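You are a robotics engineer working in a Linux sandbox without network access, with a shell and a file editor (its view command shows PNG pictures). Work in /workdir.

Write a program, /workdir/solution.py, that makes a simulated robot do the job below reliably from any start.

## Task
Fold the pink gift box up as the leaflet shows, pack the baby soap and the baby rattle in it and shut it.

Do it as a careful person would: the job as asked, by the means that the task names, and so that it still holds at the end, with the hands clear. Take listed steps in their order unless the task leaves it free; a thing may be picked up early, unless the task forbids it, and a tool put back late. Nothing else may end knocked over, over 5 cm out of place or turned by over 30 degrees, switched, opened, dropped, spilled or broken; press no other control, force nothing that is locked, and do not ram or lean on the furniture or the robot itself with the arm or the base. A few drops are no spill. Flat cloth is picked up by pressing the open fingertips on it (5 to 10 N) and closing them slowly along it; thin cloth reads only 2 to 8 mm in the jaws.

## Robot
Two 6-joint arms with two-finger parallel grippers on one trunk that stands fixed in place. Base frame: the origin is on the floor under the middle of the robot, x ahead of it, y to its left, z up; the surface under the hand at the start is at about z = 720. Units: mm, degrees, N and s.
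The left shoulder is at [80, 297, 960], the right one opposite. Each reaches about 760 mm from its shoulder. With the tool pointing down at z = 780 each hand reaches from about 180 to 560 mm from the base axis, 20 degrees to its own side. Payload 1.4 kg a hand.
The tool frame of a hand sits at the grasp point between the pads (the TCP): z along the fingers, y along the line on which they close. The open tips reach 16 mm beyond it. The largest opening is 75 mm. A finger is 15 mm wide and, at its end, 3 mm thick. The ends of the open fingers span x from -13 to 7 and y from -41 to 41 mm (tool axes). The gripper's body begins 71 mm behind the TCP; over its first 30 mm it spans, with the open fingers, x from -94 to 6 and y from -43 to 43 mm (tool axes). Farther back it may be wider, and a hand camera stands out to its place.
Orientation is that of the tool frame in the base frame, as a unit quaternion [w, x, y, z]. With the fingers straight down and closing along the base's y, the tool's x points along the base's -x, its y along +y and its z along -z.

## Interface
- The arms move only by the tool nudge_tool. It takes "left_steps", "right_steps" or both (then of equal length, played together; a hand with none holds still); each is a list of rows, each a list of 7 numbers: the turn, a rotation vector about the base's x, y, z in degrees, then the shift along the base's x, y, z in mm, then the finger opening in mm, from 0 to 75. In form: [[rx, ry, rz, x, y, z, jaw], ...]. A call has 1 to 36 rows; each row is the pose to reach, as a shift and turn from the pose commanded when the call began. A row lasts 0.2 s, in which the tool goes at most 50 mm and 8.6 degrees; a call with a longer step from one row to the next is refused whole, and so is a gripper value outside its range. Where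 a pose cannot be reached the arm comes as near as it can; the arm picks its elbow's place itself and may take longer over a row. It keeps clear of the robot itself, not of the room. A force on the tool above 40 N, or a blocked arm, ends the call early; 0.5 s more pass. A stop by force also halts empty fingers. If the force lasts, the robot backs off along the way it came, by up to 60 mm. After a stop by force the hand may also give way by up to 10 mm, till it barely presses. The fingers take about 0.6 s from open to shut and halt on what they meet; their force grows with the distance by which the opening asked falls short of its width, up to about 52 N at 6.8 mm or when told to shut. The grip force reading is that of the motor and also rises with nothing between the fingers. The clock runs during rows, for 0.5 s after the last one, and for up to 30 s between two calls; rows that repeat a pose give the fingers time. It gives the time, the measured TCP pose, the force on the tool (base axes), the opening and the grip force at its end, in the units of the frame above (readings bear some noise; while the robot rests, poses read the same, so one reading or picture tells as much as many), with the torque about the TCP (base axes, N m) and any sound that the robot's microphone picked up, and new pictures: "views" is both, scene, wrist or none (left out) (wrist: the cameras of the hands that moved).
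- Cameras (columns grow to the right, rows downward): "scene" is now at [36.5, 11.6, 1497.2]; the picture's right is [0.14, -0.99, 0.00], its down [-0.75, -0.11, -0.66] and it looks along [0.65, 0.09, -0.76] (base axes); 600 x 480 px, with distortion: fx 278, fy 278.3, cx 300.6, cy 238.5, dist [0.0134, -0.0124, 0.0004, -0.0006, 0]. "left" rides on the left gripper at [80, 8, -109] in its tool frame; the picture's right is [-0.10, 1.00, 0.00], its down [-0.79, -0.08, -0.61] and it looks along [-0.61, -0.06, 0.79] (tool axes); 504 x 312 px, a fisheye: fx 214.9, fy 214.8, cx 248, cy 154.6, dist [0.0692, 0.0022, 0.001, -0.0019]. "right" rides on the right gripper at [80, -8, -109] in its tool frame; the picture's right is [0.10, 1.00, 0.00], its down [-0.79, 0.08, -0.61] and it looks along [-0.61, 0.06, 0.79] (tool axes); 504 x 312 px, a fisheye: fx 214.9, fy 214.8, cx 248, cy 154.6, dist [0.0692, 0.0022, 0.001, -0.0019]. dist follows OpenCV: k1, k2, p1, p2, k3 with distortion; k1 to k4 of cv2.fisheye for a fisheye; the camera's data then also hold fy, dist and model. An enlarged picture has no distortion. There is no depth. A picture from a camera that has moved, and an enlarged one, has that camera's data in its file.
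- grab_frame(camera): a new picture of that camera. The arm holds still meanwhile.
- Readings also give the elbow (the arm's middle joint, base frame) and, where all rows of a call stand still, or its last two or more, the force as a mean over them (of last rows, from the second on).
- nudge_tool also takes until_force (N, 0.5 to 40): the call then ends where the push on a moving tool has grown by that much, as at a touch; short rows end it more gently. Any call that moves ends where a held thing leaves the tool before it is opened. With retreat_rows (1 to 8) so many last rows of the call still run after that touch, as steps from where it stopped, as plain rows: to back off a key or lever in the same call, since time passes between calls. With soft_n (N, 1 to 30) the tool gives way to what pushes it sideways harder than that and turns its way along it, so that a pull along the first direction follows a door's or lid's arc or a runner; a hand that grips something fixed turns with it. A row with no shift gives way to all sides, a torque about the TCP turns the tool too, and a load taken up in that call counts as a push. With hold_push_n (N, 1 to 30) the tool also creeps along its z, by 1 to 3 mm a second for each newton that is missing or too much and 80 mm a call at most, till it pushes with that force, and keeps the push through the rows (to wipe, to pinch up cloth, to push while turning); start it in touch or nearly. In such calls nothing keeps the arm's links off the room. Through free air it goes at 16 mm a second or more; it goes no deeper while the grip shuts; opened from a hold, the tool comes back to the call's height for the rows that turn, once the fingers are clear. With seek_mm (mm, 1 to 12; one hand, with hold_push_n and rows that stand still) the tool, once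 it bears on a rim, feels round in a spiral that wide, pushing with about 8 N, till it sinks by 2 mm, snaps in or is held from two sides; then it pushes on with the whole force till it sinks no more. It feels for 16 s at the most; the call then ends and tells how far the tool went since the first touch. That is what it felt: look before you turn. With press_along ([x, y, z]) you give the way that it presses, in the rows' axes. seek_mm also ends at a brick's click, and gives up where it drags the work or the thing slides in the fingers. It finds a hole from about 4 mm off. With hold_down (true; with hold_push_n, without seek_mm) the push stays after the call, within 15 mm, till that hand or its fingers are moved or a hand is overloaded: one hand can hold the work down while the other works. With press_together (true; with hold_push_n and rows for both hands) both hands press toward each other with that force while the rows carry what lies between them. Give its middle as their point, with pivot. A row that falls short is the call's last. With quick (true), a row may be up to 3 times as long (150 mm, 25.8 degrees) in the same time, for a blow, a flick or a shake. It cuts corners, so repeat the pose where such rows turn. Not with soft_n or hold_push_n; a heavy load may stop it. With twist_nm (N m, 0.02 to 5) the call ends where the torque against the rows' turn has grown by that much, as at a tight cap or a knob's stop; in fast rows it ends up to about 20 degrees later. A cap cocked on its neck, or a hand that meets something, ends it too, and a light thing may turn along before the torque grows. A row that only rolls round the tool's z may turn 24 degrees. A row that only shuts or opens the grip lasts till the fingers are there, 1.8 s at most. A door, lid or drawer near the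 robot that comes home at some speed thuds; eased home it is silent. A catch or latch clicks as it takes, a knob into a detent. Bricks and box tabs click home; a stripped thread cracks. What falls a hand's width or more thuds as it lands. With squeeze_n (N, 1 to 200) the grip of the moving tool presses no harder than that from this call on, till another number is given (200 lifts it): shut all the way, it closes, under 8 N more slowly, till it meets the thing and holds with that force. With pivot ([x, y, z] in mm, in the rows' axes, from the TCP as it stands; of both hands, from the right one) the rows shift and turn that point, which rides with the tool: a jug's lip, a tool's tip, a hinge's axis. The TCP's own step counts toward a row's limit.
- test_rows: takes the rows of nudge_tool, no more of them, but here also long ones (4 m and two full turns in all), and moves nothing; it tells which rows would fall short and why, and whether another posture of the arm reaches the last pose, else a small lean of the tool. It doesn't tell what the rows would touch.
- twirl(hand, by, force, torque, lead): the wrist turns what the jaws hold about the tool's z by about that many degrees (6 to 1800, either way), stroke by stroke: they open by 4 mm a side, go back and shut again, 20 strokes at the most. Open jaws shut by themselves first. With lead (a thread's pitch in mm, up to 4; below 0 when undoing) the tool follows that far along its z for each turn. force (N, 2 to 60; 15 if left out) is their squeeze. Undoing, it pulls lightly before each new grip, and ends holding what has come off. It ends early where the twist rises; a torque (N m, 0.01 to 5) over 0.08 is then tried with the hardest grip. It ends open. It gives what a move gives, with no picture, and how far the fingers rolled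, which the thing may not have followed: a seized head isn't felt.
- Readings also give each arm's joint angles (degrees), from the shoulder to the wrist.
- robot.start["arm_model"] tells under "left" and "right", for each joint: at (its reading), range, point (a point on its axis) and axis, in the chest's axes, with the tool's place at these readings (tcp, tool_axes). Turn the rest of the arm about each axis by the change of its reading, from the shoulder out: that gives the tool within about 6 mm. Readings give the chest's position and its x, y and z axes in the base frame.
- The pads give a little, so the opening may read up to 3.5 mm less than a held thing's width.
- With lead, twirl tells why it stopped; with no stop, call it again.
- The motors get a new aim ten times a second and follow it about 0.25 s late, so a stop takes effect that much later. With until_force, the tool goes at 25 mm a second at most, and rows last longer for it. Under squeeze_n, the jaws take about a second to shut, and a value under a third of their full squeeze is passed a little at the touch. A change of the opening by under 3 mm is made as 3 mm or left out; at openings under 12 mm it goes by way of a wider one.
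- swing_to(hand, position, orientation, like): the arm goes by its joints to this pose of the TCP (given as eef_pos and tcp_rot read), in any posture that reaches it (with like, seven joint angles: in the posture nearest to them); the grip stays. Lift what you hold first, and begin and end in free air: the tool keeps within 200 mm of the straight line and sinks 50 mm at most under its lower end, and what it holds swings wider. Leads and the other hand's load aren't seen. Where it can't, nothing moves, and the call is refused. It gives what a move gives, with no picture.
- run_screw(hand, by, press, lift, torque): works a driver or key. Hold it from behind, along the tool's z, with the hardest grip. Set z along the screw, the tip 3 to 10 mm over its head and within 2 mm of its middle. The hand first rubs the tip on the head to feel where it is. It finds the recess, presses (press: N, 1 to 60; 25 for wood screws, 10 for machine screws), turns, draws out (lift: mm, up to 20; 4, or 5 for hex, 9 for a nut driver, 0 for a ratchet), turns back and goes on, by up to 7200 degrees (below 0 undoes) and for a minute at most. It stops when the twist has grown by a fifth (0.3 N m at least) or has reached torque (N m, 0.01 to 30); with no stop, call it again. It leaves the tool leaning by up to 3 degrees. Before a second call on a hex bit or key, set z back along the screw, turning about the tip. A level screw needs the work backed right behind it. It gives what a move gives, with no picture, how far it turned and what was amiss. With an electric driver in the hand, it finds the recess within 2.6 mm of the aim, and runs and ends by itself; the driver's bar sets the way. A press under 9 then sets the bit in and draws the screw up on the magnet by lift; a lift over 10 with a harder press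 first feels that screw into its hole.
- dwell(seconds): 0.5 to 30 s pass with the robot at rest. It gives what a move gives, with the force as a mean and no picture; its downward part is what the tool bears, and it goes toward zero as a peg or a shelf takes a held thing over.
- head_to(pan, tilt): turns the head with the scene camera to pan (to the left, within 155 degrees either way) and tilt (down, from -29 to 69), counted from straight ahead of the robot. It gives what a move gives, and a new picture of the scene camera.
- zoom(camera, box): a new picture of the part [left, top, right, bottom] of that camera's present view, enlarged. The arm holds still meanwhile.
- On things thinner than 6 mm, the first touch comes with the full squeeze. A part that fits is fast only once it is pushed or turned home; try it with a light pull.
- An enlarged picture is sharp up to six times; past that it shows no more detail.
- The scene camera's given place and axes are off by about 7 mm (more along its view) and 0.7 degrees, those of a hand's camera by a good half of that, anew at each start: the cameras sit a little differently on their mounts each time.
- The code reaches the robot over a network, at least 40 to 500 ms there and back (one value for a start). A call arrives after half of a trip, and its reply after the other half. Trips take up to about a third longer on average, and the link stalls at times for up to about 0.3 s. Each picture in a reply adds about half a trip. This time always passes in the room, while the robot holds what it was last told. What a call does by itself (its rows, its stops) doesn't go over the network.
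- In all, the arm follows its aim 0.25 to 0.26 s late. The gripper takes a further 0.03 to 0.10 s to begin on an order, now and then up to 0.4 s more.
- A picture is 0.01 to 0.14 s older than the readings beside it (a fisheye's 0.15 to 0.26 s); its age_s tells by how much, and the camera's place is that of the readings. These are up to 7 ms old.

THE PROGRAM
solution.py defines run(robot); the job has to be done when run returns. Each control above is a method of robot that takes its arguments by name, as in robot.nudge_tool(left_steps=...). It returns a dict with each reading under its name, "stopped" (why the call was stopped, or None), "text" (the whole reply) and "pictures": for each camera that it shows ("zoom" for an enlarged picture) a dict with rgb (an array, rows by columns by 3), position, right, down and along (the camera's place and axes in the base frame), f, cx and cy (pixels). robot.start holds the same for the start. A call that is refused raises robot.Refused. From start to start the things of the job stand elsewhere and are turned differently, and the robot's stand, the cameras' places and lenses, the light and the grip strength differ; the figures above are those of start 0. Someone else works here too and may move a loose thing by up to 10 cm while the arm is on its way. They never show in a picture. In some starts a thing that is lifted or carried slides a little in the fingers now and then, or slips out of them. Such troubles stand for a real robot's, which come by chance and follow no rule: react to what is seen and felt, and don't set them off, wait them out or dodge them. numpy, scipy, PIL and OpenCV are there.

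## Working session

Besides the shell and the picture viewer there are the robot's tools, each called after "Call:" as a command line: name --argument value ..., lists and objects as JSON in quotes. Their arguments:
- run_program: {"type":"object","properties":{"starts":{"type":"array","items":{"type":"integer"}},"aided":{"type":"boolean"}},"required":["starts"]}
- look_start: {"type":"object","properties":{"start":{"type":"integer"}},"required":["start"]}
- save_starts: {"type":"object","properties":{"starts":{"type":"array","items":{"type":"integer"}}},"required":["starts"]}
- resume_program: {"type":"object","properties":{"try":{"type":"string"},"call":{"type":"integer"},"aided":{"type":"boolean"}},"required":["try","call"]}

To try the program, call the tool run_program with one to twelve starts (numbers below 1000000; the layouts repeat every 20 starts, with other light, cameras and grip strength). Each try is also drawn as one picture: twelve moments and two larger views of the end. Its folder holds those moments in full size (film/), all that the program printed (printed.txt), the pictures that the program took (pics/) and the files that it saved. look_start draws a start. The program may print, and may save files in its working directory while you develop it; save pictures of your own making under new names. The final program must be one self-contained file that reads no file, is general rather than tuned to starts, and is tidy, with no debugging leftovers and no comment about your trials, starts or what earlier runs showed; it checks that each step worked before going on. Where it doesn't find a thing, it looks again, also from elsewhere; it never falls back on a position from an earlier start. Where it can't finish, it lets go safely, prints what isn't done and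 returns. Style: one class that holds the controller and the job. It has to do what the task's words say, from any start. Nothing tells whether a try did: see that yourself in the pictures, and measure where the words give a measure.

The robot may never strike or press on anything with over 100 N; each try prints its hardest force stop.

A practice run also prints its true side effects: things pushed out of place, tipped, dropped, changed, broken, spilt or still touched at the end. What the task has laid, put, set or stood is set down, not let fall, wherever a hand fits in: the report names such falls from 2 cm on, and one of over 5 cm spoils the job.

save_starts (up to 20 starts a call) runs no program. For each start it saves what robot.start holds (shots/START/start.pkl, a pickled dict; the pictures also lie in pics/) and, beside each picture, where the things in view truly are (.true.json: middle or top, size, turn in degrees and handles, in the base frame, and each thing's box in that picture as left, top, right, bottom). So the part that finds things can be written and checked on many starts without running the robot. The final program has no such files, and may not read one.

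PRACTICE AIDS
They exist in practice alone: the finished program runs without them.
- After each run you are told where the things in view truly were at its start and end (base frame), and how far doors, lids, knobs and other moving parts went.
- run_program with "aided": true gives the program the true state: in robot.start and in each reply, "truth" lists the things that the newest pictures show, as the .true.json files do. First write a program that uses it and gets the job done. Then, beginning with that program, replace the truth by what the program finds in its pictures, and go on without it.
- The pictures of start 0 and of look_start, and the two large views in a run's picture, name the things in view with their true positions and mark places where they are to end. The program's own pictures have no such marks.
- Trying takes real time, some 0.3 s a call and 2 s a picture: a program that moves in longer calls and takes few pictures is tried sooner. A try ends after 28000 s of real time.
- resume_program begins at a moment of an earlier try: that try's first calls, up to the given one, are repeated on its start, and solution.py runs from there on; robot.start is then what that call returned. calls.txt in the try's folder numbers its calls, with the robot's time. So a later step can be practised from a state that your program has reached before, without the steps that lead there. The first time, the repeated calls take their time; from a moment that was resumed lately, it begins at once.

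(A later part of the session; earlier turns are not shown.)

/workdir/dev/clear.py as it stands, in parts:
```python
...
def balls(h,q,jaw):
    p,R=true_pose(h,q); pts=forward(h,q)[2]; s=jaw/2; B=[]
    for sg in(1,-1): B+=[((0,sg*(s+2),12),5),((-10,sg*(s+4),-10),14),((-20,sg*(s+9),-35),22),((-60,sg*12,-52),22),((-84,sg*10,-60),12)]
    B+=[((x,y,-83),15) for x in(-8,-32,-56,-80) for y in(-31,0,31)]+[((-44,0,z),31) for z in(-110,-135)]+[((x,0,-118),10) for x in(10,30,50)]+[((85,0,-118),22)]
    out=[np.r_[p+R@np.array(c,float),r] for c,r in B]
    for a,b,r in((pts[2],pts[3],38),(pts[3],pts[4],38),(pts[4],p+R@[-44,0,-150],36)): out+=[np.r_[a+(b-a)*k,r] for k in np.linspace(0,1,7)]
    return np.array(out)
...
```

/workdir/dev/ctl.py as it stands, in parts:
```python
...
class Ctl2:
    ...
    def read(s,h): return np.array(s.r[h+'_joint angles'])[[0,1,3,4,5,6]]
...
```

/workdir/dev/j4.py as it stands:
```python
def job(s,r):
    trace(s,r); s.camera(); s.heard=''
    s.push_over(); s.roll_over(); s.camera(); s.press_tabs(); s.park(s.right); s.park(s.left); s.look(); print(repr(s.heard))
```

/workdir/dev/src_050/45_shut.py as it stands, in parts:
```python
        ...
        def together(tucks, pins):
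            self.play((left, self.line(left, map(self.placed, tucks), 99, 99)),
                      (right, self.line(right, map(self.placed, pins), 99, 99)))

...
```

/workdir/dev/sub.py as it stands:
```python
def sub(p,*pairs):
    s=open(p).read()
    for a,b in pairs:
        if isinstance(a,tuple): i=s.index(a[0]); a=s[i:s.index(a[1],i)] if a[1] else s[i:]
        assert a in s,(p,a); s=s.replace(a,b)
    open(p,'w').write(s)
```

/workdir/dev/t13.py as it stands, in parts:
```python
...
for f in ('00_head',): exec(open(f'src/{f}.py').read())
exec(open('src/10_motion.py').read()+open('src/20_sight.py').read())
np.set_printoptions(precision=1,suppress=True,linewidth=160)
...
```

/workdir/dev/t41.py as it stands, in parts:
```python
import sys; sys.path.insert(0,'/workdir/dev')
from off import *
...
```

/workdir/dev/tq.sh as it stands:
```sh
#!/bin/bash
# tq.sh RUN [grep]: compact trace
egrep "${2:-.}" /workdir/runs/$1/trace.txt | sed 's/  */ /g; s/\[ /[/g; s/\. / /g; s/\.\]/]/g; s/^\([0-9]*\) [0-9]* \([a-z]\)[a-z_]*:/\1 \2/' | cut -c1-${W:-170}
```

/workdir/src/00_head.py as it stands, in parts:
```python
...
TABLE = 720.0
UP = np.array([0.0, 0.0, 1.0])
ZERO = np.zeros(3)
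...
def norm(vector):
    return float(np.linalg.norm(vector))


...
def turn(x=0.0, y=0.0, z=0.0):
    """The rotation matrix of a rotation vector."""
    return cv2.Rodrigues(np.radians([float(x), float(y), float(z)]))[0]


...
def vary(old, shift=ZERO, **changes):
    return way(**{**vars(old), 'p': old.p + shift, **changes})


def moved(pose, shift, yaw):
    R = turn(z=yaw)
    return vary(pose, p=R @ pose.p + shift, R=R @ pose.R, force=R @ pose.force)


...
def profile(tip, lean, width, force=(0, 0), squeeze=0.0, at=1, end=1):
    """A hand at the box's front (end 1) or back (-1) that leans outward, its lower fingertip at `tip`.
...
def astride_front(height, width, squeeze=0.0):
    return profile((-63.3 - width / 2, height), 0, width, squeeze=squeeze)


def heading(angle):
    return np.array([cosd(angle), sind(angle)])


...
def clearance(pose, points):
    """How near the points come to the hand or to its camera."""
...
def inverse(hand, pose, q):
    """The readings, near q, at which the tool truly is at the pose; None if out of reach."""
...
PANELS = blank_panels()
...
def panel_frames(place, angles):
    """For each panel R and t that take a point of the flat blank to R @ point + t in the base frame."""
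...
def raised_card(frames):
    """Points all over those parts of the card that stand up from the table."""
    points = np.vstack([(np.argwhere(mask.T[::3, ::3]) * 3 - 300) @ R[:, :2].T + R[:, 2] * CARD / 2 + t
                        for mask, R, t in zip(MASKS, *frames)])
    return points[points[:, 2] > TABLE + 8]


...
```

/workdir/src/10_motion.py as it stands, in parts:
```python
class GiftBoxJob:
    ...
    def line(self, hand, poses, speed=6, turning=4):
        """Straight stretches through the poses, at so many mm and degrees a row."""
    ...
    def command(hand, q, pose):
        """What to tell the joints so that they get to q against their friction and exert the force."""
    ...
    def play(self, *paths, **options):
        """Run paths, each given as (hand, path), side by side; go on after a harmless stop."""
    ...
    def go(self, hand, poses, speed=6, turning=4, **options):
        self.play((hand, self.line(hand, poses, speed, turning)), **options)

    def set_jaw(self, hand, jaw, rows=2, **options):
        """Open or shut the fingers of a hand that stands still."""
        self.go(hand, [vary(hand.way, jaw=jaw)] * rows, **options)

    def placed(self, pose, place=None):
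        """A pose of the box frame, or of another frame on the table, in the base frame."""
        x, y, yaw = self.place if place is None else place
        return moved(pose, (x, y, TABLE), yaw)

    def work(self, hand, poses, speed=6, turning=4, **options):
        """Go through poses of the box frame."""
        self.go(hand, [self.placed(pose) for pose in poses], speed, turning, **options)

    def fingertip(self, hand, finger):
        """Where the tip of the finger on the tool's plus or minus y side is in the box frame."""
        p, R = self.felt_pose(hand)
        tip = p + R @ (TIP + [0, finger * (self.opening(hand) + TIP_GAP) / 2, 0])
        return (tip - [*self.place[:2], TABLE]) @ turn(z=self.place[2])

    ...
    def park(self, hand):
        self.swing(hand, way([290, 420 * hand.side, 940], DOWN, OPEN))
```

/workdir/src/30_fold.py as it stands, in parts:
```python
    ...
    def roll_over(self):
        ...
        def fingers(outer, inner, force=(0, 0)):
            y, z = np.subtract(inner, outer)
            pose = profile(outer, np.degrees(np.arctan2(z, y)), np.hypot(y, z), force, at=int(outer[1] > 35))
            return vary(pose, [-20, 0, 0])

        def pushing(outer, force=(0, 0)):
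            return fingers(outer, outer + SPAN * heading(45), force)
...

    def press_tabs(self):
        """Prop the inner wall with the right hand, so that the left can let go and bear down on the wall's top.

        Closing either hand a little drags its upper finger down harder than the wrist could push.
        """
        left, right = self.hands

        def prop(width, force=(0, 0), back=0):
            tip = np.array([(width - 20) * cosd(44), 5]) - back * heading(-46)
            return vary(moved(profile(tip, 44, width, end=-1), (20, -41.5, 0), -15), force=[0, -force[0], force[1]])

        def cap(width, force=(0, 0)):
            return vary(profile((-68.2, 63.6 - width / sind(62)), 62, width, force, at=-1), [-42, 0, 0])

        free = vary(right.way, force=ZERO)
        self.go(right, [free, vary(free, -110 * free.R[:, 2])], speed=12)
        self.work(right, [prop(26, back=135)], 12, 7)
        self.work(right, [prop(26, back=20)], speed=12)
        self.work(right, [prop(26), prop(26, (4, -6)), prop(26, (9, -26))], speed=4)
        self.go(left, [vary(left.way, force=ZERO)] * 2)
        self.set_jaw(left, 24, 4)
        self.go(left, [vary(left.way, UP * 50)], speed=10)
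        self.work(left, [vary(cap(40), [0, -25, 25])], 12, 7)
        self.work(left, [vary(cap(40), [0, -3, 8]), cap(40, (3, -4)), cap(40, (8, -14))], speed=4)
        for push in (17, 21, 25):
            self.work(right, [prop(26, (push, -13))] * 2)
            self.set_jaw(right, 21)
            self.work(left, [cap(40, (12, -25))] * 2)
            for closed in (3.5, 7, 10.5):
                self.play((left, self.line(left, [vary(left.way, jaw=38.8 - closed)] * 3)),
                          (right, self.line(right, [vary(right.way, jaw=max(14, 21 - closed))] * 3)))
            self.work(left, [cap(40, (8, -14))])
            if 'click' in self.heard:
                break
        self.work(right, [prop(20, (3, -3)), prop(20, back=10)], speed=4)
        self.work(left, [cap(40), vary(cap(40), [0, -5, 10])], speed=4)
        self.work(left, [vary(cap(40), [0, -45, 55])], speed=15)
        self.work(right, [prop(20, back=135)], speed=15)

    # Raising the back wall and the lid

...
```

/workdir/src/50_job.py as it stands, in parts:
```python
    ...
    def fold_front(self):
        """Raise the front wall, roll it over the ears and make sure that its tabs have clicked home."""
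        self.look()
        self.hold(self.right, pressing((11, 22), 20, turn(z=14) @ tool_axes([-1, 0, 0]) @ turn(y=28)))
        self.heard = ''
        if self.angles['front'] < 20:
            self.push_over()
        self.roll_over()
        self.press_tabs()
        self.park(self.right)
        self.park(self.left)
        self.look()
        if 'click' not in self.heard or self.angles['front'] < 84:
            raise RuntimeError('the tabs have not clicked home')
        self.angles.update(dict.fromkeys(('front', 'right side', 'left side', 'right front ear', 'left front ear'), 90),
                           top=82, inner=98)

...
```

Call:
resume_program --try "050_start17" --call 532 --aided true

```text
start 17: the program ran to its end; ended at 1039 s after 51 calls; force stops 0; side effects: none; picture: runs/053_start17/film.png
truly, at the start (base frame, mm): pink gift box middle [393.0, 119.0, 721.0], turned 165.0 degrees; baby soap middle [528.0, 335.0, 729.0], turned -124.0 degrees; pink gift box inside top [393.0, 117.0, 723.0], turned 165.0 degrees; baby rattle middle [525.0, -255.0, 729.0], turned -16.0 degrees; pink gift box right front ear middle [309.0, 238.0, 721.0], turned to -0.0 degrees (shut 90.0, open 0.0); pink gift box inner wall middle [434.0, 266.0, 721.0], turned to -0.0 degrees (shut 90.0, open 0.0); pink gift box wall top middle [426.0, 237.0, 721.0], turned to -0.0 degrees (shut 90.0, open 0.0); pink gift box front wall middle [418.0, 209.0, 721.0], turned to -0.0 degrees (shut 90.0, open 0.0); pink gift box right side middle [284.0, 148.0, 721.0], turned to -0.0 degrees (shut 90.0, open 0.0); pink gift box left front ear middle [527.0, 178.0, 721.0], turned to -0.0 degrees (shut 90.0, open 0.0); pink gift box right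 back ear middle [260.0, 59.0, 721.0], turned to 0.0 degrees (shut 90.0, open 0.0); pink gift box left side middle [503.0, 89.0, 721.0], turned to -0.0 degrees (shut 90.0, open 0.0); pink gift box back wall middle [369.0, 29.0, 721.0], turned to -0.0 degrees (shut 90.0, open 0.0); cabinet top panel middle [334.0, -715.0, 740.0], turned -94.0 degrees; pink gift box lid flap middle [324.0, -137.0, 721.0], turned to 0.0 degrees (shut 90.0, open 0.0); pink gift box left back ear middle [478.0, 0.0, 721.0], turned to 0.0 degrees (shut 90.0, open 0.0)
truly, at the end (base frame, mm): pink gift box middle [374.0, 41.0, 722.0], turned -178.0 degrees; baby soap middle [400.0, 392.0, 729.0], turned -90.0 degrees; pink gift box inside top [374.0, 39.0, 723.0], turned -178.0 degrees; baby rattle middle [398.0, -391.0, 729.0], turned -93.0 degrees; pink gift box lid flap middle [385.0, -224.0, 722.0], turned to 0.7 degrees (shut 90.0, open 0.0); pink gift box right lid wing middle [280.0, -147.0, 722.0], turned to 0.0 degrees (shut 90.0, open 0.0); cabinet top panel middle [334.0, -715.0, 740.0], turned -94.0 degrees; pink gift box lid middle [382.0, -140.0, 722.0], turned to 0.2 degrees (shut 90.0, open 0.0); pink gift box wall top middle [372.0, 104.0, 774.0], turned to 93.6 degrees (shut 90.0, open 0.0); pink gift box right front ear middle [314.0, 102.0, 748.0], turned to 89.6 degrees (shut 90.0, open 0.0); pink gift box front wall middle [371.0, 108.0, 748.0], turned to 89.5 degrees (shut 90.0, open 0.0); pink gift box inner wall middle [372.0, 101.0, 748.0], turned to 85.6 degrees (shut 90.0, open 0.0); pink gift box left front ear middle [429.0, 107.0, 748.0], turned to 89.6 degrees (shut 90.0, open 0.0); pink gift box left lid wing middle [483.0, -139.0, 722.0], turned to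 0.1 degrees (shut 90.0, open 0.0); screwdriver middle [680.0, -369.0, 731.0], turned 84.0 degrees; pink gift box right side middle [288.0, 37.0, 748.0], turned to 89.8 degrees (shut 90.0, open 0.0)
truly, parts that move: pink gift box right front ear turns from 90 (shut) to 0 (open) degrees: -0 at the start, -0 to 90.5 on the way, 89.6 at the end; pink gift box inner wall turns from 90 (shut) to 0 (open) degrees: -0 at the start, -0 to 128.1 on the way, 85.6 at the end; pink gift box wall top turns from 90 (shut) to 0 (open) degrees: -0 at the start, -0 to 94.8 on the way, 93.6 at the end; pink gift box front wall turns from 90 (shut) to 0 (open) degrees: -0 at the start, -0 to 90.6 on the way, 89.5 at the end; pink gift box right side turns from 90 (shut) to 0 (open) degrees: -0 at the start, -0 to 89.8 on the way, 89.8 at the end; pink gift box left front ear turns from 90 (shut) to 0 (open) degrees: -0 at the start, -0 to 90.5 on the way, 89.6 at the end; pink gift box right back ear turns from 90 (shut) to 0 (open) degrees: 0 at the start, 0 to 88.1 on the way, 74.9 at the end; pink gift box left side turns from 90 (shut) to 0 (open) degrees: -0 at the start, -0 to 89.8 on the way, 89.8 at the end
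NOTE 549 968.2 stopped in row 2 (left hand): the held thing left the tool; the commanded pose is now the  ['stopped in row 2 (left hand): the held thing left the tool; the commanded pose is now the measured one']
NOTE 551 971.6 stopped in row 2 (left hand): the held thing left the tool; the commanded pose is now the  ['stopped in row 2 (left hand): the held thing left the tool; the commanded pose is now the measured one']
NOTE 570 1009.4  ['heard: click, click']
NOTE 573 1020.5 stopped in row 8 (left hand): the held thing left the tool; the commanded pose is now the  ['stopped in row 8 (left hand): the held thing left the tool; the commanded pose is now the measured one']
'click, click'
```

```bash
cd /workdir; W=200 dev/tq.sh 053_start17 | tail -32
```

```text
545 r1121 l [-24 -140 60][-24 -86 114] j75 g0 F[4 1 1] [371 36 -179] 
546 r1124 l [-21 -67 40][-20 -14 95] j75 g0 F[2 -7 -3] [371 36 -179] eFR=90.3 front=90.5 sR=85.9 eFL=90.4 
547 r1126 l [-20 -65 41][-20 -24 64] j46 g1 F[5 -7 5] [372 36 -179] inner=80.1 top=8.8 
548 r1128 l [-20 -66 26][-20 -33 27] j32 g2 F[4 -6 6] [372 36 -179] inner=127 top=14 
550 r1129 l [-20 -66 26][-20 -35 26] j30 g3 F[-1 -1 8] [372 36 -179] inner=128.1 top=16.2 
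552 r1130 l [-21 -66 24][-21 -44 24] j21 g7 F[-1 -3 7] [372 36 -179] inner=125.7 top=32.2 sR=87 
553 r1131 l [-21 -67 24][-21 -45 24] j21 g7 F[-4 1 0] [372 36 -179] 
554 r1132 l [-21 -67 24][-21 -57 24] j8 g44 F[-4 0 0] [372 36 -179] inner=123 top=56.2 sR=87.6 sL=88 
555 r1133 l [-22 -66 24][-22 -57 24] j8 g44 F[-5 4 6] [372 36 -179] inner=121.6 top=57.8 
557 p1150 r [1 74 97][6 75 97] j4 g0 F[2 0 -2] [372 36 -179] inner=121 top=58.4 back=-0.5 
558 p1151 r [46 32 113][52 50 96] j25 g0 F[-3 -1 -2] [372 36 -179] 
559 p1152 r [26 -46 31][31 -27 14] j25 g0 F[2 2 2] [372 36 -179] 
560 p1153 r [24 -58 16][29 -40 -1] j24 g0 F[3 15 33] [372 37 -179] back=0 
561 p1154 l [-21 -69 24][-21 -59 24] j8 g45 F[-1 1 0] [372 37 -179] 
562 p1155 l [-21 -77 24][-21 -51 24] j24 g0 F[-2 1 -2] [372 38 -179] inner=119.7 eFL=89.9 
563 p1156 l [-23 -76 74][-23 -51 73] j24 g0 F[0 0 -2] [372 38 -179] 
564 p1157 l [-41 -96 35][-42 -77 68] j37 g0 F[3 0 1] [372 38 -179] 
565 p1158 l [-37 -67 17][-38 -49 52] j38 g8 F[4 -8 18] [372 38 -179] inner=117.8 top=60.6 
566 p1160 r [20 -62 20][26 -44 3] j24 g0 F[0 19 16] [371 40 180] eFR=89.8 inner=115.8 top=64 sR=88.1 
567 p1161 r [21 -63 17][25 -48 2] j20 g0 F[0 17 14] [370 40 179] inner=114.7 top=65.1 
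568 p1162 l [-37 -67 16][-38 -48 52] j40 g13 F[3 -12 29] [370 41 179] inner=112.7 top=67.2 
569 p1164 l [-37 -67 17][-38 -48 52] j39 g23 F[2 -13 31] r [21 -63 15][24 -51 2] j16 g0 F[1 17 12] [370 41 179] inner=105.2 top=75.1 front=89.8 sR=88.6 sL=88.6 back=-0.7 
570 p1164 l [-38 -68 19][-38 -51 50] j34 g16 F[3 -17 31] r [22 -65 13][24 -55 4] j12 g0 F[0 13 12] [370 41 179] 4 inner=90.3 top=90.2 sR=89.2 sL=89.2 back=-2.1 lid=-0.7 click, click
571 p1164 l [-38 -68 18][-38 -51 49] j34 g34 F[4 -16 31] r [21 -65 14][23 -56 4] j12 g0 F[-1 14 12] [370 41 178] 5 inner=87 top=93.5 
572 p1166 l [-41 -71 7][-40 -50 43] j41 g16 F[1 -11 18] [367 45 176] 8 inner=85.6 top=94.8 sR=89.8 sL=89.8 
574 p1169 r [23 -50 27][27 -37 13] j18 g0 F[2 -1 -2] [372 39 180] 17 top=93.6 eBR=76.4 eBL=60.9 lid=-1.3 
575 p1170 l [-39 -74 21][-39 -55 55] j38 g0 F[-1 1 -3] [374 41 -178] eBR=74.9 back=-0.3 eBL=67 lid=0.2 
576 p1171 l [-43 -112 67][-43 -93 102] j38 g0 F[0 0 -2] [374 41 -178] 
577 p1172 r [35 32 117][39 46 103] j18 g0 F[-3 -2 -2] [374 41 -178] 
579 1033 r [85 412 201][89 488 202] j75 g0 F[0 -1 -2] [374 41 -178] flap=0.7 
581 1037 l [67 -423 203][68 -346 204] j75 g0 F[-3 -1 1] [374 41 -178] 
583 LOOK [1] err [0.9 -2.9 0.4] front=89(90) top=21(94) inner=1(86) eBR=90(75) eBL=86(67) 
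```

```bash
cd /workdir; ls runs/053_start17/film runs/053_start17/pics; cat runs/053_start17/calls.txt | tail -22 | cut -c1-90; cat dev/mont.py
```

```text
runs/053_start17/film:
00_928s.png
01_928s.png
02_930s.png
03_930s.png
04_930s.png
05_978s.png
06_978s.png
07_1033s.png
08_1033s.png
09_1033s.png
10_1039s.png
11_1039s.png

runs/053_start17/pics:
591_scene.json
591_scene.png
594_zoom.json
594_zoom.png
595_left.json
595_left.png
614_scene.json
614_scene.png
642_zoom.json
642_zoom.png
562 994.0 s nudge_tool
563 995.8 s nudge_tool
564 998.5 s nudge_tool
565 1001.8 s nudge_tool
566 1003.6 s nudge_tool
567 1004.9 s nudge_tool
568 1006.4 s nudge_tool
569 1007.9 s nudge_tool
570 1009.4 s nudge_tool
571 1015.5 s nudge_tool
572 1017.4 s nudge_tool
573 1020.5 s nudge_tool
574 1021.6 s nudge_tool
575 1023.9 s nudge_tool
576 1025.6 s nudge_tool
577 1028.2 s nudge_tool
578 1029.2 s swing_to
579 1033.1 s nudge_tool
580 1034.0 s swing_to
581 1037.4 s nudge_tool
582 1038.6 s dwell
583 1038.8 s zoom
import sys,glob,cv2,numpy as np
# usage: mont.py run idx... ; writes pics/m.png
def mont(ims,cols=3,w=500,out='/workdir/pics/m.png',labels=None):
    ims=[cv2.resize(i,(w,int(i.shape[0]*w/i.shape[1])),interpolation=cv2.INTER_AREA if i.shape[1]>w else cv2.INTER_CUBIC) for i in ims]
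    rows=[]
    for k in range(0,len(ims),cols):
        h=max(i.shape[0] for i in ims[k:k+cols]); W=np.zeros((h,w*cols,3),np.uint8)
        for j,i in enumerate(ims[k:k+cols]):
            W[:i.shape[0],j*w:(j+1)*w]=i
            if labels: cv2.putText(W,str(labels[k+j]),(j*w+3,14),0,.5,(0,0,255),1)
        rows.append(W)
    cv2.imwrite(out,np.vstack(rows))
if __name__=='__main__':
    run=sorted(glob.glob('/workdir/runs/*'))[-1] if sys.argv[1]=='l' else glob.glob('/workdir/runs/%03d*'%int(sys.argv[1]))[0]
    cols,w=int(sys.argv[2]),int(sys.argv[3]); fs=sorted(glob.glob(run+'/pics/*.png')); fs=[f for f in fs if '/000_' not in f]
    sel=[]
    for a in sys.argv[4:]:
        if ':' in a: sel+=fs[slice(*[int(x) if x else None for x in a.split(':')])]
        else: sel.append(fs[int(a)])
    sel=sel or fs
    mont([cv2.imread(f) for f in sel],cols,w,labels=[str(fs.index(f))+' '+f.split('/')[-1][:-4] for f in sel]); print(run,len(fs))
```

View /workdir/runs/053_start17/film.png

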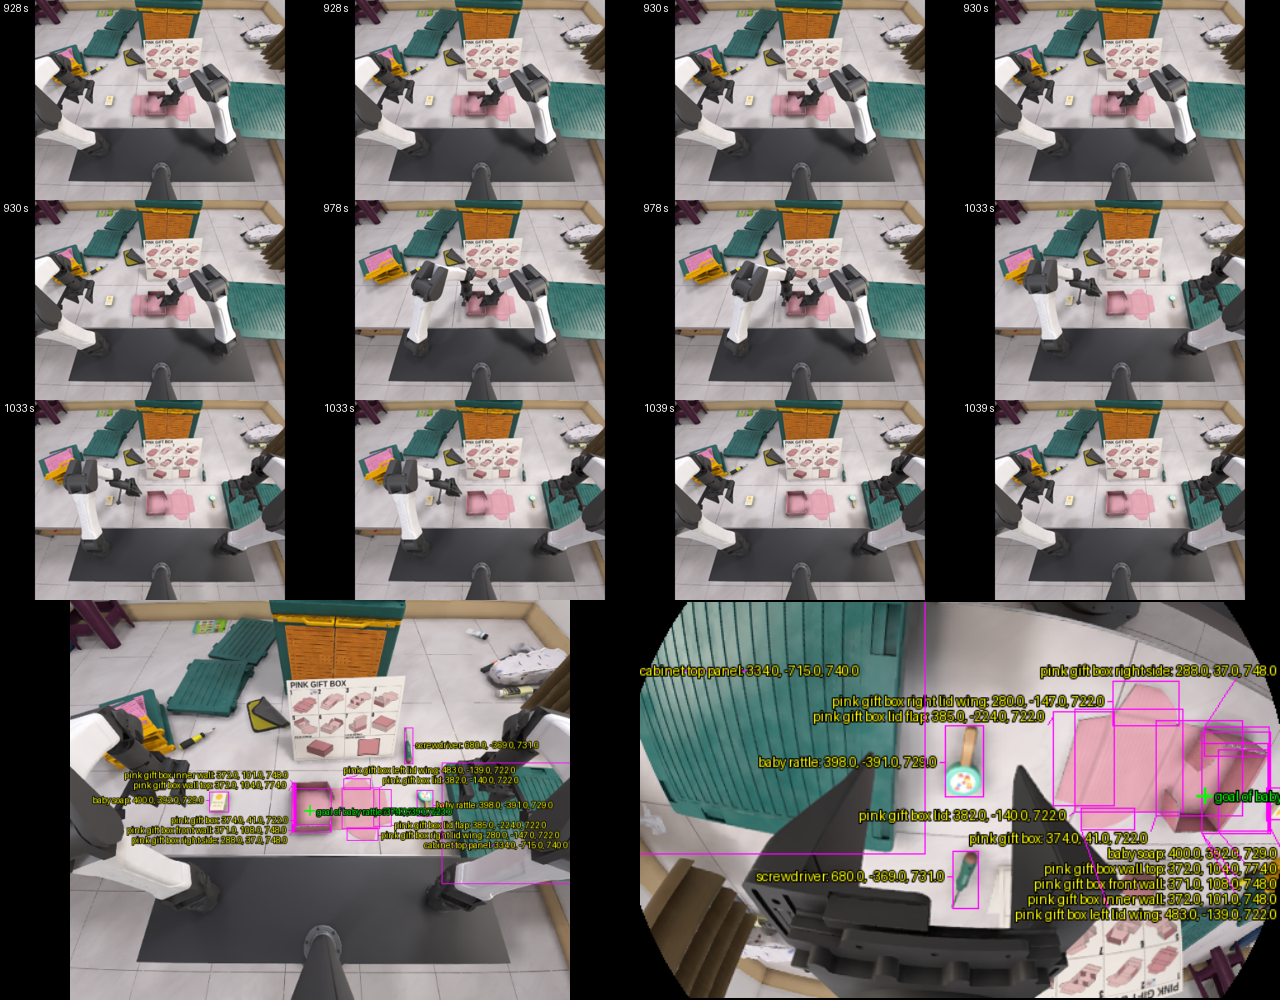

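```bash
cd /workdir; cat > dev/ed1.py <<'EOF'
import sys; sys.path.insert(0,'/workdir/dev')
from sub import sub
sub('src/30_fold.py',(('    def press_tabs(self):','    # Raising the back wall'),'''    def press_tabs(self):
        """Prop the inner wall with the right hand, so that the left can let go and pinch the wall's top down."""
        left, right = self.hands

        def prop(inward=0, up=0, back=0):
            pose = profile([0, 5] - back * heading(-50), 40, 26, end=-1)
            return vary(moved(pose, (50, -36.5, 0), -10), force=[0, -inward, up])

        cap = vary(profile((-68.2, 19.5), 65, 40, at=-1), [-15, 0, 0])
        free = vary(right.way, force=ZERO)
        self.go(right, [free, vary(free, -110 * free.R[:, 2])], speed=12)
        self.work(right, [prop(back=125)], 12, 7)
        self.work(right, [prop(back=20)], speed=12)
        self.work(right, [prop(), prop(4, -6), prop(9, -26)], speed=4)
        self.go(left, [vary(left.way, force=ZERO)] * 2)
        self.set_jaw(left, 24, 4)
        self.go(left, [vary(left.way, UP * 50)], speed=10)
        self.work(left, [vary(cap, [0, -25, 25])], 12, 7)
        for push in (17, 21, 25):
            self.work(left, [vary(cap, [0, -3, 8]), vary(cap, force=[0, 3, -4]), vary(cap, force=[0, 11, -18])], 4)
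            self.work(right, [prop(push, -13), prop(push, -13), prop(15, -27)])
            self.work(left, [vary(cap, force=[0, 12, -25])] * 2)
            for jaw in (35.5, 32, 28.5):
                if 'click' not in self.heard:
                    self.set_jaw(left, jaw, 3)
            self.work(right, [prop(9, -27)])
            self.work(left, [vary(cap, force=[0, 3, -4], jaw=46), vary(cap, [0, -6, 8], jaw=50)])
            if 'click' in self.heard:
                break
        self.work(left, [vary(cap, [0, -45, 55])], speed=15)
        self.work(right, [prop(), prop(back=125)], speed=12)

'''),("return vary(pose, [-20, 0, 0])\n\n        def pushing","return vary(pose, [-38, 0, 0])\n\n        def pushing"))
sub('src/50_job.py',("        self.press_tabs()\n        self.park(self.right)","        self.press_tabs()\n        self.park(self.right)"))
EOF
python3 dev/ed1.py; ./b2.sh dev/j4.py dev/res.py; cat > dev/t42.py <<'EOF'
import sys; sys.path.insert(0,'/workdir/dev')
exec(open('/workdir/dev/t41.py').read().split("def prop")[0])
def prop(inward=0, up=0, back=0):
    pose = profile([0, 5] - back * heading(-50), 40, 26, end=-1)
    return vary(moved(pose, (50, -36.5, 0), -10), force=[0, -inward, up])
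cap = vary(profile((-68.2, 19.5), 65, 40, at=-1), [-15, 0, 0])
def cgap(lp,rp):
    B=[];M=[]
    for h,p in zip(s.hands,(lp,rp)):
        p=s.placed(p); q=inverse(h,p,h.home)
        if q is None: return h.name+' unreachable'
        h.q=q; h.lag=np.zeros(6); a=s.command(h,q,p)[0]; M.append((abs(a-q).max().round(),np.minimum(a-h.limits[0],h.limits[1]-a).min().round(), (lambda b:(b[:,2]-b[:,3]-TABLE)[12:].min().round())(balls(h,q,p.jaw))))
        B.append(balls(h,a,p.jaw))
    d=np.linalg.norm(B[0][:,None,:3]-B[1][None,:,:3],axis=2)-B[0][:,None,3]-B[1][None,:,3]
    i,j=np.unravel_index(d.argmin(),d.shape); f=lambda b:np.r_[((b[:3]-[*s.place[:2],TABLE])@turn(z=s.place[2])),b[3]].round()
    return round(d.min()),f(B[0][i]),f(B[1][j]),np.array(M).ravel()
a=vary(astride_front(27,10),[-38,0,0])
for b in (125,60,20,0): print(b,cgap(a,prop(back=b)))
print(cgap(a,prop(9,-26)))
print(cgap(vary(a,UP*50,jaw=24),prop()))
for f in ([0,11,-18],[0,12,-25]):
  for p in ((17,-13),(25,-13),(15,-27)): print(f,p,cgap(vary(cap,force=f),prop(*p)))
ang={**dict.fromkeys(PANELS,0.),**{k:90. for k in PANELS if 'side' in k or 'back ear' in k}}
card=raised_card(panel_frames(s.place,ang))
print([round(clearance(s.placed(prop(back=b)),card)) for b in (0,20,60,125)], round(clearance(s.placed(a),card)))
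EOF
python3 dev/t42.py
```

```text
125 (68, array([ 47., -63., 161.,  22.]), array([ 53.,  39., 140.,  14.]), array([  0.,  45., 111.,   0.,  47., 150.]))
60 (46, array([ 47., -63., 161.,  22.]), array([ 38.,  11., 112.,  22.]), array([  0.,  45., 111.,   0.,  52., 100.]))
20 (27, array([-46., -32., 126.,  15.]), array([-21.,  20., 124.,  15.]), array([  0.,  45., 111.,   0.,  57.,  70.]))
0 (18, array([-46., -32., 126.,  15.]), array([-24.,   7., 109.,  15.]), array([  0.,  45., 111.,   0.,  59.,  54.]))
(71, array([-46., -32., 126.,  15.]), array([ 36.,  59., 108.,  38.]), array([  0.,  45., 111.,   8.,  57.,  54.]))
(26, array([-58., -42., 128.,  22.]), array([-24.,   7., 109.,  15.]), array([  0.,  36., 161.,   0.,  59.,  54.]))
[0, 11, -18] (17, -13) (39, array([-16., -94.,  23.,  22.]), array([  7., -34.,  76.,  22.]), array([16., 40., 36.,  7., 57., 54.]))
[0, 11, -18] (25, -13) (36, array([  87., -177.,   56.,   22.]), array([  62., -122.,   72.,    5.]), array([16., 40., 36., 14., 55., 54.]))
[0, 11, -18] (15, -27) (64, array([  4., -63., -13.,   5.]), array([36., 20.,  6., 22.]), array([16., 40., 36.,  7., 58., 54.]))
[0, 12, -25] (17, -13) (49, array([  -8., -103.,   -1.,   22.]), array([ 53., -73.,  49.,  14.]), array([23., 47., 36.,  7., 57., 54.]))
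[0, 12, -25] (25, -13) (44, array([   3., -133.,   36.,   15.]), array([ 53., -86.,  60.,  14.]), array([23., 47., 36., 14., 55., 54.]))
[0, 12, -25] (15, -27) (77, array([ 12., -78., -41.,   5.]), array([73., -2., -3., 22.]), array([23., 47., 36.,  7., 58., 54.]))
[7, 14, 17, 38] 5
```

Call:
resume_program --try "050_start17" --call 532 --aided true

```text
start 17: the program ran to its end; ended at 1084 s after 61 calls; force stops 0; side effects: none; picture: runs/054_start17/film.png
truly, at the start (base frame, mm): pink gift box middle [393.0, 119.0, 721.0], turned 165.0 degrees; baby soap middle [528.0, 335.0, 729.0], turned -124.0 degrees; pink gift box inside top [393.0, 117.0, 723.0], turned 165.0 degrees; baby rattle middle [525.0, -255.0, 729.0], turned -16.0 degrees; pink gift box right front ear middle [309.0, 238.0, 721.0], turned to -0.0 degrees (shut 90.0, open 0.0); pink gift box inner wall middle [434.0, 266.0, 721.0], turned to -0.0 degrees (shut 90.0, open 0.0); pink gift box wall top middle [426.0, 237.0, 721.0], turned to -0.0 degrees (shut 90.0, open 0.0); pink gift box front wall middle [418.0, 209.0, 721.0], turned to -0.0 degrees (shut 90.0, open 0.0); pink gift box right side middle [284.0, 148.0, 721.0], turned to -0.0 degrees (shut 90.0, open 0.0); pink gift box left front ear middle [527.0, 178.0, 721.0], turned to -0.0 degrees (shut 90.0, open 0.0); pink gift box right back ear middle [260.0, 59.0, 721.0], turned to 0.0 degrees (shut 90.0, open 0.0); pink gift box left side middle [503.0, 89.0, 721.0], turned to -0.0 degrees (shut 90.0, open 0.0); pink gift box back wall middle [369.0, 29.0, 721.0], turned to -0.0 degrees (shut 90.0, open 0.0); cabinet top panel middle [334.0, -715.0, 740.0], turned -94.0 degrees; pink gift box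 lid flap middle [324.0, -137.0, 721.0], turned to 0.0 degrees (shut 90.0, open 0.0); pink gift box left back ear middle [478.0, 0.0, 721.0], turned to 0.0 degrees (shut 90.0, open 0.0)
truly, at the end (base frame, mm): pink gift box middle [370.0, 41.0, 722.0], turned 176.0 degrees; baby soap middle [400.0, 392.0, 729.0], turned -90.0 degrees; pink gift box inside top [370.0, 39.0, 723.0], turned 176.0 degrees; baby rattle middle [398.0, -391.0, 729.0], turned -93.0 degrees; pink gift box lid flap middle [354.0, -223.0, 722.0], turned to 0.1 degrees (shut 90.0, open 0.0); cabinet top panel middle [334.0, -715.0, 740.0], turned -94.0 degrees; pink gift box right lid wing middle [257.0, -137.0, 722.0], turned to 0.1 degrees (shut 90.0, open 0.0); pink gift box lid middle [359.0, -140.0, 722.0], turned to -0.0 degrees (shut 90.0, open 0.0); pink gift box wall top middle [374.0, 104.0, 775.0], turned to 82.5 degrees (shut 90.0, open 0.0); pink gift box right front ear middle [317.0, 108.0, 749.0], turned to 89.6 degrees (shut 90.0, open 0.0); pink gift box front wall middle [374.0, 107.0, 748.0], turned to 89.5 degrees (shut 90.0, open 0.0); pink gift box inner wall middle [374.0, 100.0, 749.0], turned to 96.7 degrees (shut 90.0, open 0.0); pink gift box left lid wing middle [460.0, -150.0, 722.0], turned to 0.1 degrees (shut 90.0, open 0.0); pink gift box left front ear middle [432.0, 100.0, 749.0], turned to 89.6 degrees (shut 90.0, open 0.0); screwdriver middle [680.0, -369.0, 731.0], turned 84.0 degrees; pink gift box right side middle [283.0, 46.0, 748.0], turned to 89.0 degrees (shut 90.0, open 0.0)
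truly, parts that move: pink gift box right front ear turns from 90 (shut) to 0 (open) degrees: -0 at the start, -0 to 91.5 on the way, 89.6 at the end; pink gift box inner wall turns from 90 (shut) to 0 (open) degrees: -0 at the start, -0 to 123 on the way, 96.7 at the end; pink gift box wall top turns from 90 (shut) to 0 (open) degrees: -0 at the start, -0 to 83.8 on the way, 82.5 at the end; pink gift box front wall turns from 90 (shut) to 0 (open) degrees: -0 at the start, -0 to 90.6 on the way, 89.5 at the end; pink gift box right side turns from 90 (shut) to 0 (open) degrees: -0 at the start, -0 to 89 on the way, 89 at the end; pink gift box left front ear turns from 90 (shut) to 0 (open) degrees: -0 at the start, -0 to 91.8 on the way, 89.6 at the end; pink gift box right back ear turns from 90 (shut) to 0 (open) degrees: 0 at the start, 0 to 88.1 on the way, 88 at the end; pink gift box left side turns from 90 (shut) to 0 (open) degrees: -0 at the start, -0 to 89 on the way, 89 at the end
NOTE 550 969.9 stopped in row 2 (left hand): the held thing left the tool; the commanded pose is now the  ['stopped in row 2 (left hand): the held thing left the tool; the commanded pose is now the measured one']
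NOTE 583 1062.9  ['heard: click, click']
'click, click'
```

```bash
cd /workdir; W=200 dev/tq.sh 054_start17 | tail -32
```

```text
559 p1148 r [54 -53 17][58 -33 0] j25 g0 F[2 13 30] [372 36 -180] back=0 
560 p1149 l [-40 -67 23][-40 -58 23] j8 g42 F[-2 3 -2] [372 36 -180] 
561 p1150 l [-39 -74 23][-39 -48 23] j24 g0 F[-1 1 -2] [372 36 -180] inner=116.7 top=52.2 front=89.8 
562 p1151 l [-38 -75 73][-37 -50 73] j24 g0 F[1 1 -1] [372 37 -180] 
563 p1152 l [-11 -96 36][-12 -78 70] j37 g0 F[-1 0 1] [372 37 -180] 
564 p1154 l [-9 -66 18][-10 -48 54] j39 g12 F[2 -10 20] [372 37 -180] inner=108.2 top=61.8 front=90.3 sR=88 sL=88 
565 p1155 r [52 -57 16][56 -38 0] j24 g0 F[2 17 31] [372 37 -180] inner=104.5 top=70.3 front=89.5 
566 p1156 l [-9 -66 16][-9 -48 53] j40 g14 F[2 -12 28] [372 37 -180] 
567 p1159 l [-9 -65 17][-9 -48 53] j39 g23 F[3 -12 29] [372 37 -180] 
568 p1159 l [-10 -66 18][-10 -49 53] j37 g29 F[2 -14 33] [372 38 180] 
569 p1159 l [-11 -66 18][-11 -49 52] j37 g46 F[4 -14 33] [372 38 179] 
570 p1160 r [53 -58 16][57 -40 -1] j24 g0 F[1 13 30] [372 38 179] 
571 p1161 l [-20 -75 21][-19 -53 64] j48 g0 F[1 1 -2] [373 38 179] inner=106.6 top=68.7 
572 p1154 l [-13 -67 15][-13 -49 53] j41 g9 F[1 -10 20] [373 38 179] inner=107.1 front=90.5 
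573 p1155 r [50 -64 22][53 -45 4] j25 g0 F[2 16 27] [371 39 178] top=70 front=89.7 
574 p1156 l [-13 -67 14][-13 -48 52] j41 g12 F[4 -12 29] [371 39 178] 
575 p1159 l [-13 -66 15][-13 -48 53] j40 g29 F[2 -13 31] [371 39 178] 
576 p1159 l [-14 -66 16][-13 -48 52] j39 g39 F[2 -14 33] [371 39 178] 
577 p1159 l [-14 -66 16][-13 -48 52] j39 g39 F[2 -13 31] [371 39 178] 
578 p1160 r [52 -63 18][56 -44 1] j24 g0 F[2 9 29] [371 39 178] 
579 p1161 l [-21 -75 20][-20 -54 64] j48 g0 F[0 1 -4] [371 39 178] inner=108 top=69.2 
580 p1154 l [-13 -68 16][-13 -50 54] j40 g11 F[4 -10 21] [371 39 178] inner=108.5 front=90.2 
581 p1155 r [50 -67 21][53 -49 4] j24 g0 F[1 14 26] [370 40 177] inner=109.3 
582 p1156 l [-12 -68 15][-12 -50 53] j41 g15 F[1 -12 29] [370 40 177] inner=105.9 top=73.9 sR=88.5 sL=88.5 
583 p1159 l [-13 -68 15][-13 -50 52] j40 g28 F[2 -13 31] [370 40 177] inner=97 top=83.1 front=89.5 click, click
584 p1160 r [51 -67 20][55 -48 3] j24 g0 F[2 9 28] [370 40 177] inner=96.5 
585 p1161 l [-17 -76 20][-17 -54 66] j49 g0 F[0 1 -3] [370 40 177] inner=96 top=83.8 sR=89 sL=89 
586 p1164 l [-15 -113 74][-15 -96 109] j38 g0 F[0 0 -2] [370 40 177] 
587 p1165 r [60 24 115][63 44 98] j25 g0 F[-2 -2 -2] [370 41 176] inner=96.7 top=82.5 
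589 1078 r [85 414 203][88 489 204] j75 g0 F[0 0 -2] [370 41 176] 
591 1082 l [70 -422 203][72 -346 204] j75 g0 F[0 0 -2] [370 41 176] 
593 LOOK [1] err [0.8 -2.9 0.5] front=89(90) top=37(82) inner=57(97) 
```

```bash
cd /workdir; cat > dev/ed1.py <<'EOF'
import sys; sys.path.insert(0,'/workdir/dev')
from sub import sub
sub('src/30_fold.py',(('    def press_tabs(self):','    # Raising the back wall'),'''    def press_tabs(self):
        """Push the inner wall against the ears with the right hand, and pinch its top down with the left."""
        left, right = self.hands

        def prop(inward=0, up=0, back=0):
            pose = profile([0, 5] - back * heading(-50), 40, 26, end=-1)
            return vary(moved(pose, (50, -40, 0), -10), force=[0, -inward, up])

        def cap(inward=0, up=0, lift=0, back=0, width=40):
            pose = profile((-68.2 - back, 19.5 + lift), 65, 40, (inward, up), at=-1 if up < -4 else 1)
            return vary(pose, [-15, 0, 0], jaw=width)

        free = vary(right.way, force=ZERO)
        self.go(right, [free, vary(free, -110 * free.R[:, 2])], speed=12)
        self.work(right, [prop(back=125)], 12, 7)
        self.work(right, [vary(prop(back=15), UP * 4)], speed=12)
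        self.work(right, [vary(prop(8, -2), UP * 4), prop(10, -8), prop(11, -26)], speed=4)
        self.go(left, [vary(left.way, force=ZERO)] * 2)
        self.set_jaw(left, 24, 4)
        self.go(left, [vary(left.way, UP * 50)], speed=10)
        self.work(left, [cap(lift=25, back=25), cap(lift=8, back=8)], 12, 7)
        for push in (19, 22, 25):
            self.work(left, [cap(2, lift=6), cap(9, -2, lift=6)], speed=4)
            self.together([cap(push - 3, -3, lift=6)] * 3, [prop(push, -6)] * 3)
            self.work(right, [prop(17, -27)])
            self.work(left, [cap(12, -25)] * 2)
            for jaw in (36, 32.5, 29):
                if 'click' not in self.heard:
                    self.set_jaw(left, jaw, 3)
            self.together([cap(3, -4, width=46), cap(lift=8, back=6, width=48)], [prop(11, -26)])
            if 'click' in self.heard:
                break
        self.work(left, [cap(lift=55, back=45)], speed=15)
        self.work(right, [prop(), prop(back=125)], speed=12)

'''))
sub('src/10_motion.py',('''    def fingertip(self, hand, finger):''','''    def together(self, left_poses, right_poses, speed=6, turning=4):
        """Both hands go through poses of the box frame at once."""
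        self.play(*[(hand, self.line(hand, map(self.placed, poses), speed, turning))
                    for hand, poses in zip(self.hands, (left_poses, right_poses))])

    def fingertip(self, hand, finger):'''))
EOF
python3 dev/ed1.py; ./b2.sh dev/j4.py dev/res.py
```

```text
(no output)
```

Call:
resume_program --try "050_start17" --call 532 --aided true

```text
start 17: the program ran to its end; ended at 1079 s after 67 calls; force stops 0; side effects: none; picture: runs/055_start17/film.png
truly, at the start (base frame, mm): pink gift box middle [393.0, 119.0, 721.0], turned 165.0 degrees; baby soap middle [528.0, 335.0, 729.0], turned -124.0 degrees; pink gift box inside top [393.0, 117.0, 723.0], turned 165.0 degrees; baby rattle middle [525.0, -255.0, 729.0], turned -16.0 degrees; pink gift box right front ear middle [309.0, 238.0, 721.0], turned to -0.0 degrees (shut 90.0, open 0.0); pink gift box inner wall middle [434.0, 266.0, 721.0], turned to -0.0 degrees (shut 90.0, open 0.0); pink gift box wall top middle [426.0, 237.0, 721.0], turned to -0.0 degrees (shut 90.0, open 0.0); pink gift box front wall middle [418.0, 209.0, 721.0], turned to -0.0 degrees (shut 90.0, open 0.0); pink gift box right side middle [284.0, 148.0, 721.0], turned to -0.0 degrees (shut 90.0, open 0.0); pink gift box left front ear middle [527.0, 178.0, 721.0], turned to -0.0 degrees (shut 90.0, open 0.0); pink gift box right back ear middle [260.0, 59.0, 721.0], turned to 0.0 degrees (shut 90.0, open 0.0); pink gift box left side middle [503.0, 89.0, 721.0], turned to -0.0 degrees (shut 90.0, open 0.0); pink gift box back wall middle [369.0, 29.0, 721.0], turned to -0.0 degrees (shut 90.0, open 0.0); cabinet top panel middle [334.0, -715.0, 740.0], turned -94.0 degrees; pink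 gift box lid flap middle [324.0, -137.0, 721.0], turned to 0.0 degrees (shut 90.0, open 0.0); pink gift box left back ear middle [478.0, 0.0, 721.0], turned to 0.0 degrees (shut 90.0, open 0.0)
truly, at the end (base frame, mm): pink gift box middle [340.0, 28.0, 722.0], turned 131.0 degrees; baby soap middle [400.0, 392.0, 729.0], turned -90.0 degrees; pink gift box inside top [339.0, 26.0, 723.0], turned 131.0 degrees; baby rattle middle [398.0, -391.0, 729.0], turned -93.0 degrees; pink gift box left lid wing middle [269.0, -170.0, 722.0], turned to 0.1 degrees (shut 90.0, open 0.0); cabinet top panel middle [334.0, -715.0, 740.0], turned -94.0 degrees; pink gift box right front ear middle [351.0, 114.0, 749.0], turned to 86.5 degrees (shut 90.0, open 0.0); pink gift box lid flap middle [142.0, -147.0, 722.0], turned to 0.1 degrees (shut 90.0, open 0.0); pink gift box right side middle [283.0, 93.0, 748.0], turned to 88.9 degrees (shut 90.0, open 0.0); pink gift box wall top middle [414.0, 93.0, 767.0], turned to 46.0 degrees (shut 90.0, open 0.0); pink gift box inner wall middle [395.0, 75.0, 775.0], turned to 71.7 degrees (shut 90.0, open 0.0); pink gift box lid middle [204.0, -92.0, 722.0], turned to -0.0 degrees (shut 90.0, open 0.0); pink gift box front wall middle [403.0, 82.0, 743.0], turned to 52.2 degrees (shut 90.0, open 0.0); screwdriver middle [680.0, -369.0, 731.0], turned 84.0 degrees; pink gift box left back ear middle [329.0, -60.0, 749.0], turned to 84.3 degrees (shut 90.0, open 0.0); pink gift box right back ear middle [254.0, 28.0, 749.0], turned to 87.8 degrees (shut 90.0, open 0.0)
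truly, parts that move: pink gift box right front ear turns from 90 (shut) to 0 (open) degrees: -0 at the start, -0 to 90.4 on the way, 86.5 at the end; pink gift box inner wall turns from 90 (shut) to 0 (open) degrees: -0 at the start, -0 to 129.4 on the way, 71.7 at the end; pink gift box wall top turns from 90 (shut) to 0 (open) degrees: -0 at the start, -0 to 81.7 on the way, 46 at the end; pink gift box front wall turns from 90 (shut) to 0 (open) degrees: -0 at the start, -0 to 90.6 on the way, 52.2 at the end; pink gift box right side turns from 90 (shut) to 0 (open) degrees: -0 at the start, -0 to 88.9 on the way, 88.9 at the end; pink gift box left front ear turns from 90 (shut) to 0 (open) degrees: -0 at the start, -0 to 90.5 on the way, 87.7 at the end; pink gift box right back ear turns from 90 (shut) to 0 (open) degrees: 0 at the start, 0 to 88.1 on the way, 87.8 at the end; pink gift box left side turns from 90 (shut) to 0 (open) degrees: -0 at the start, -0 to 88.9 on the way, 88.9 at the end
NOTE 550 969.4 stopped in row 2 (left hand): the held thing left the tool; the commanded pose is now the  ['stopped in row 2 (left hand): the held thing left the tool; the commanded pose is now the measured one']
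NOTE 579 1036.3 stopped in row 8 (right hand): the arm was blocked (hand on something outside); the comman ['stopped in row 8 (right hand): the arm was blocked (hand on something outside); the commanded pose is now the measured one']
NOTE 580 1038.1 stopped in row 3 (right hand): the arm was blocked (hand on something outside); the comman ['stopped in row 3 (right hand): the arm was blocked (hand on something outside); the commanded pose is now the measured one']
NOTE 588 1058.8 stopped in row 8 (right hand): the arm was blocked (hand on something outside); the comman ['stopped in row 8 (right hand): the arm was blocked (hand on something outside); the commanded pose is now the measured one']
NOTE 589 1061.0 stopped in row 4 (right hand): the arm was blocked (hand on something outside); the comman ['stopped in row 4 (right hand): the arm was blocked (hand on something outside); the commanded pose is now the measured one']
FAIL 599 RuntimeError('the box is not to be seen as it should be') ['job:1722', 'looked:1701', 'look:770']
```

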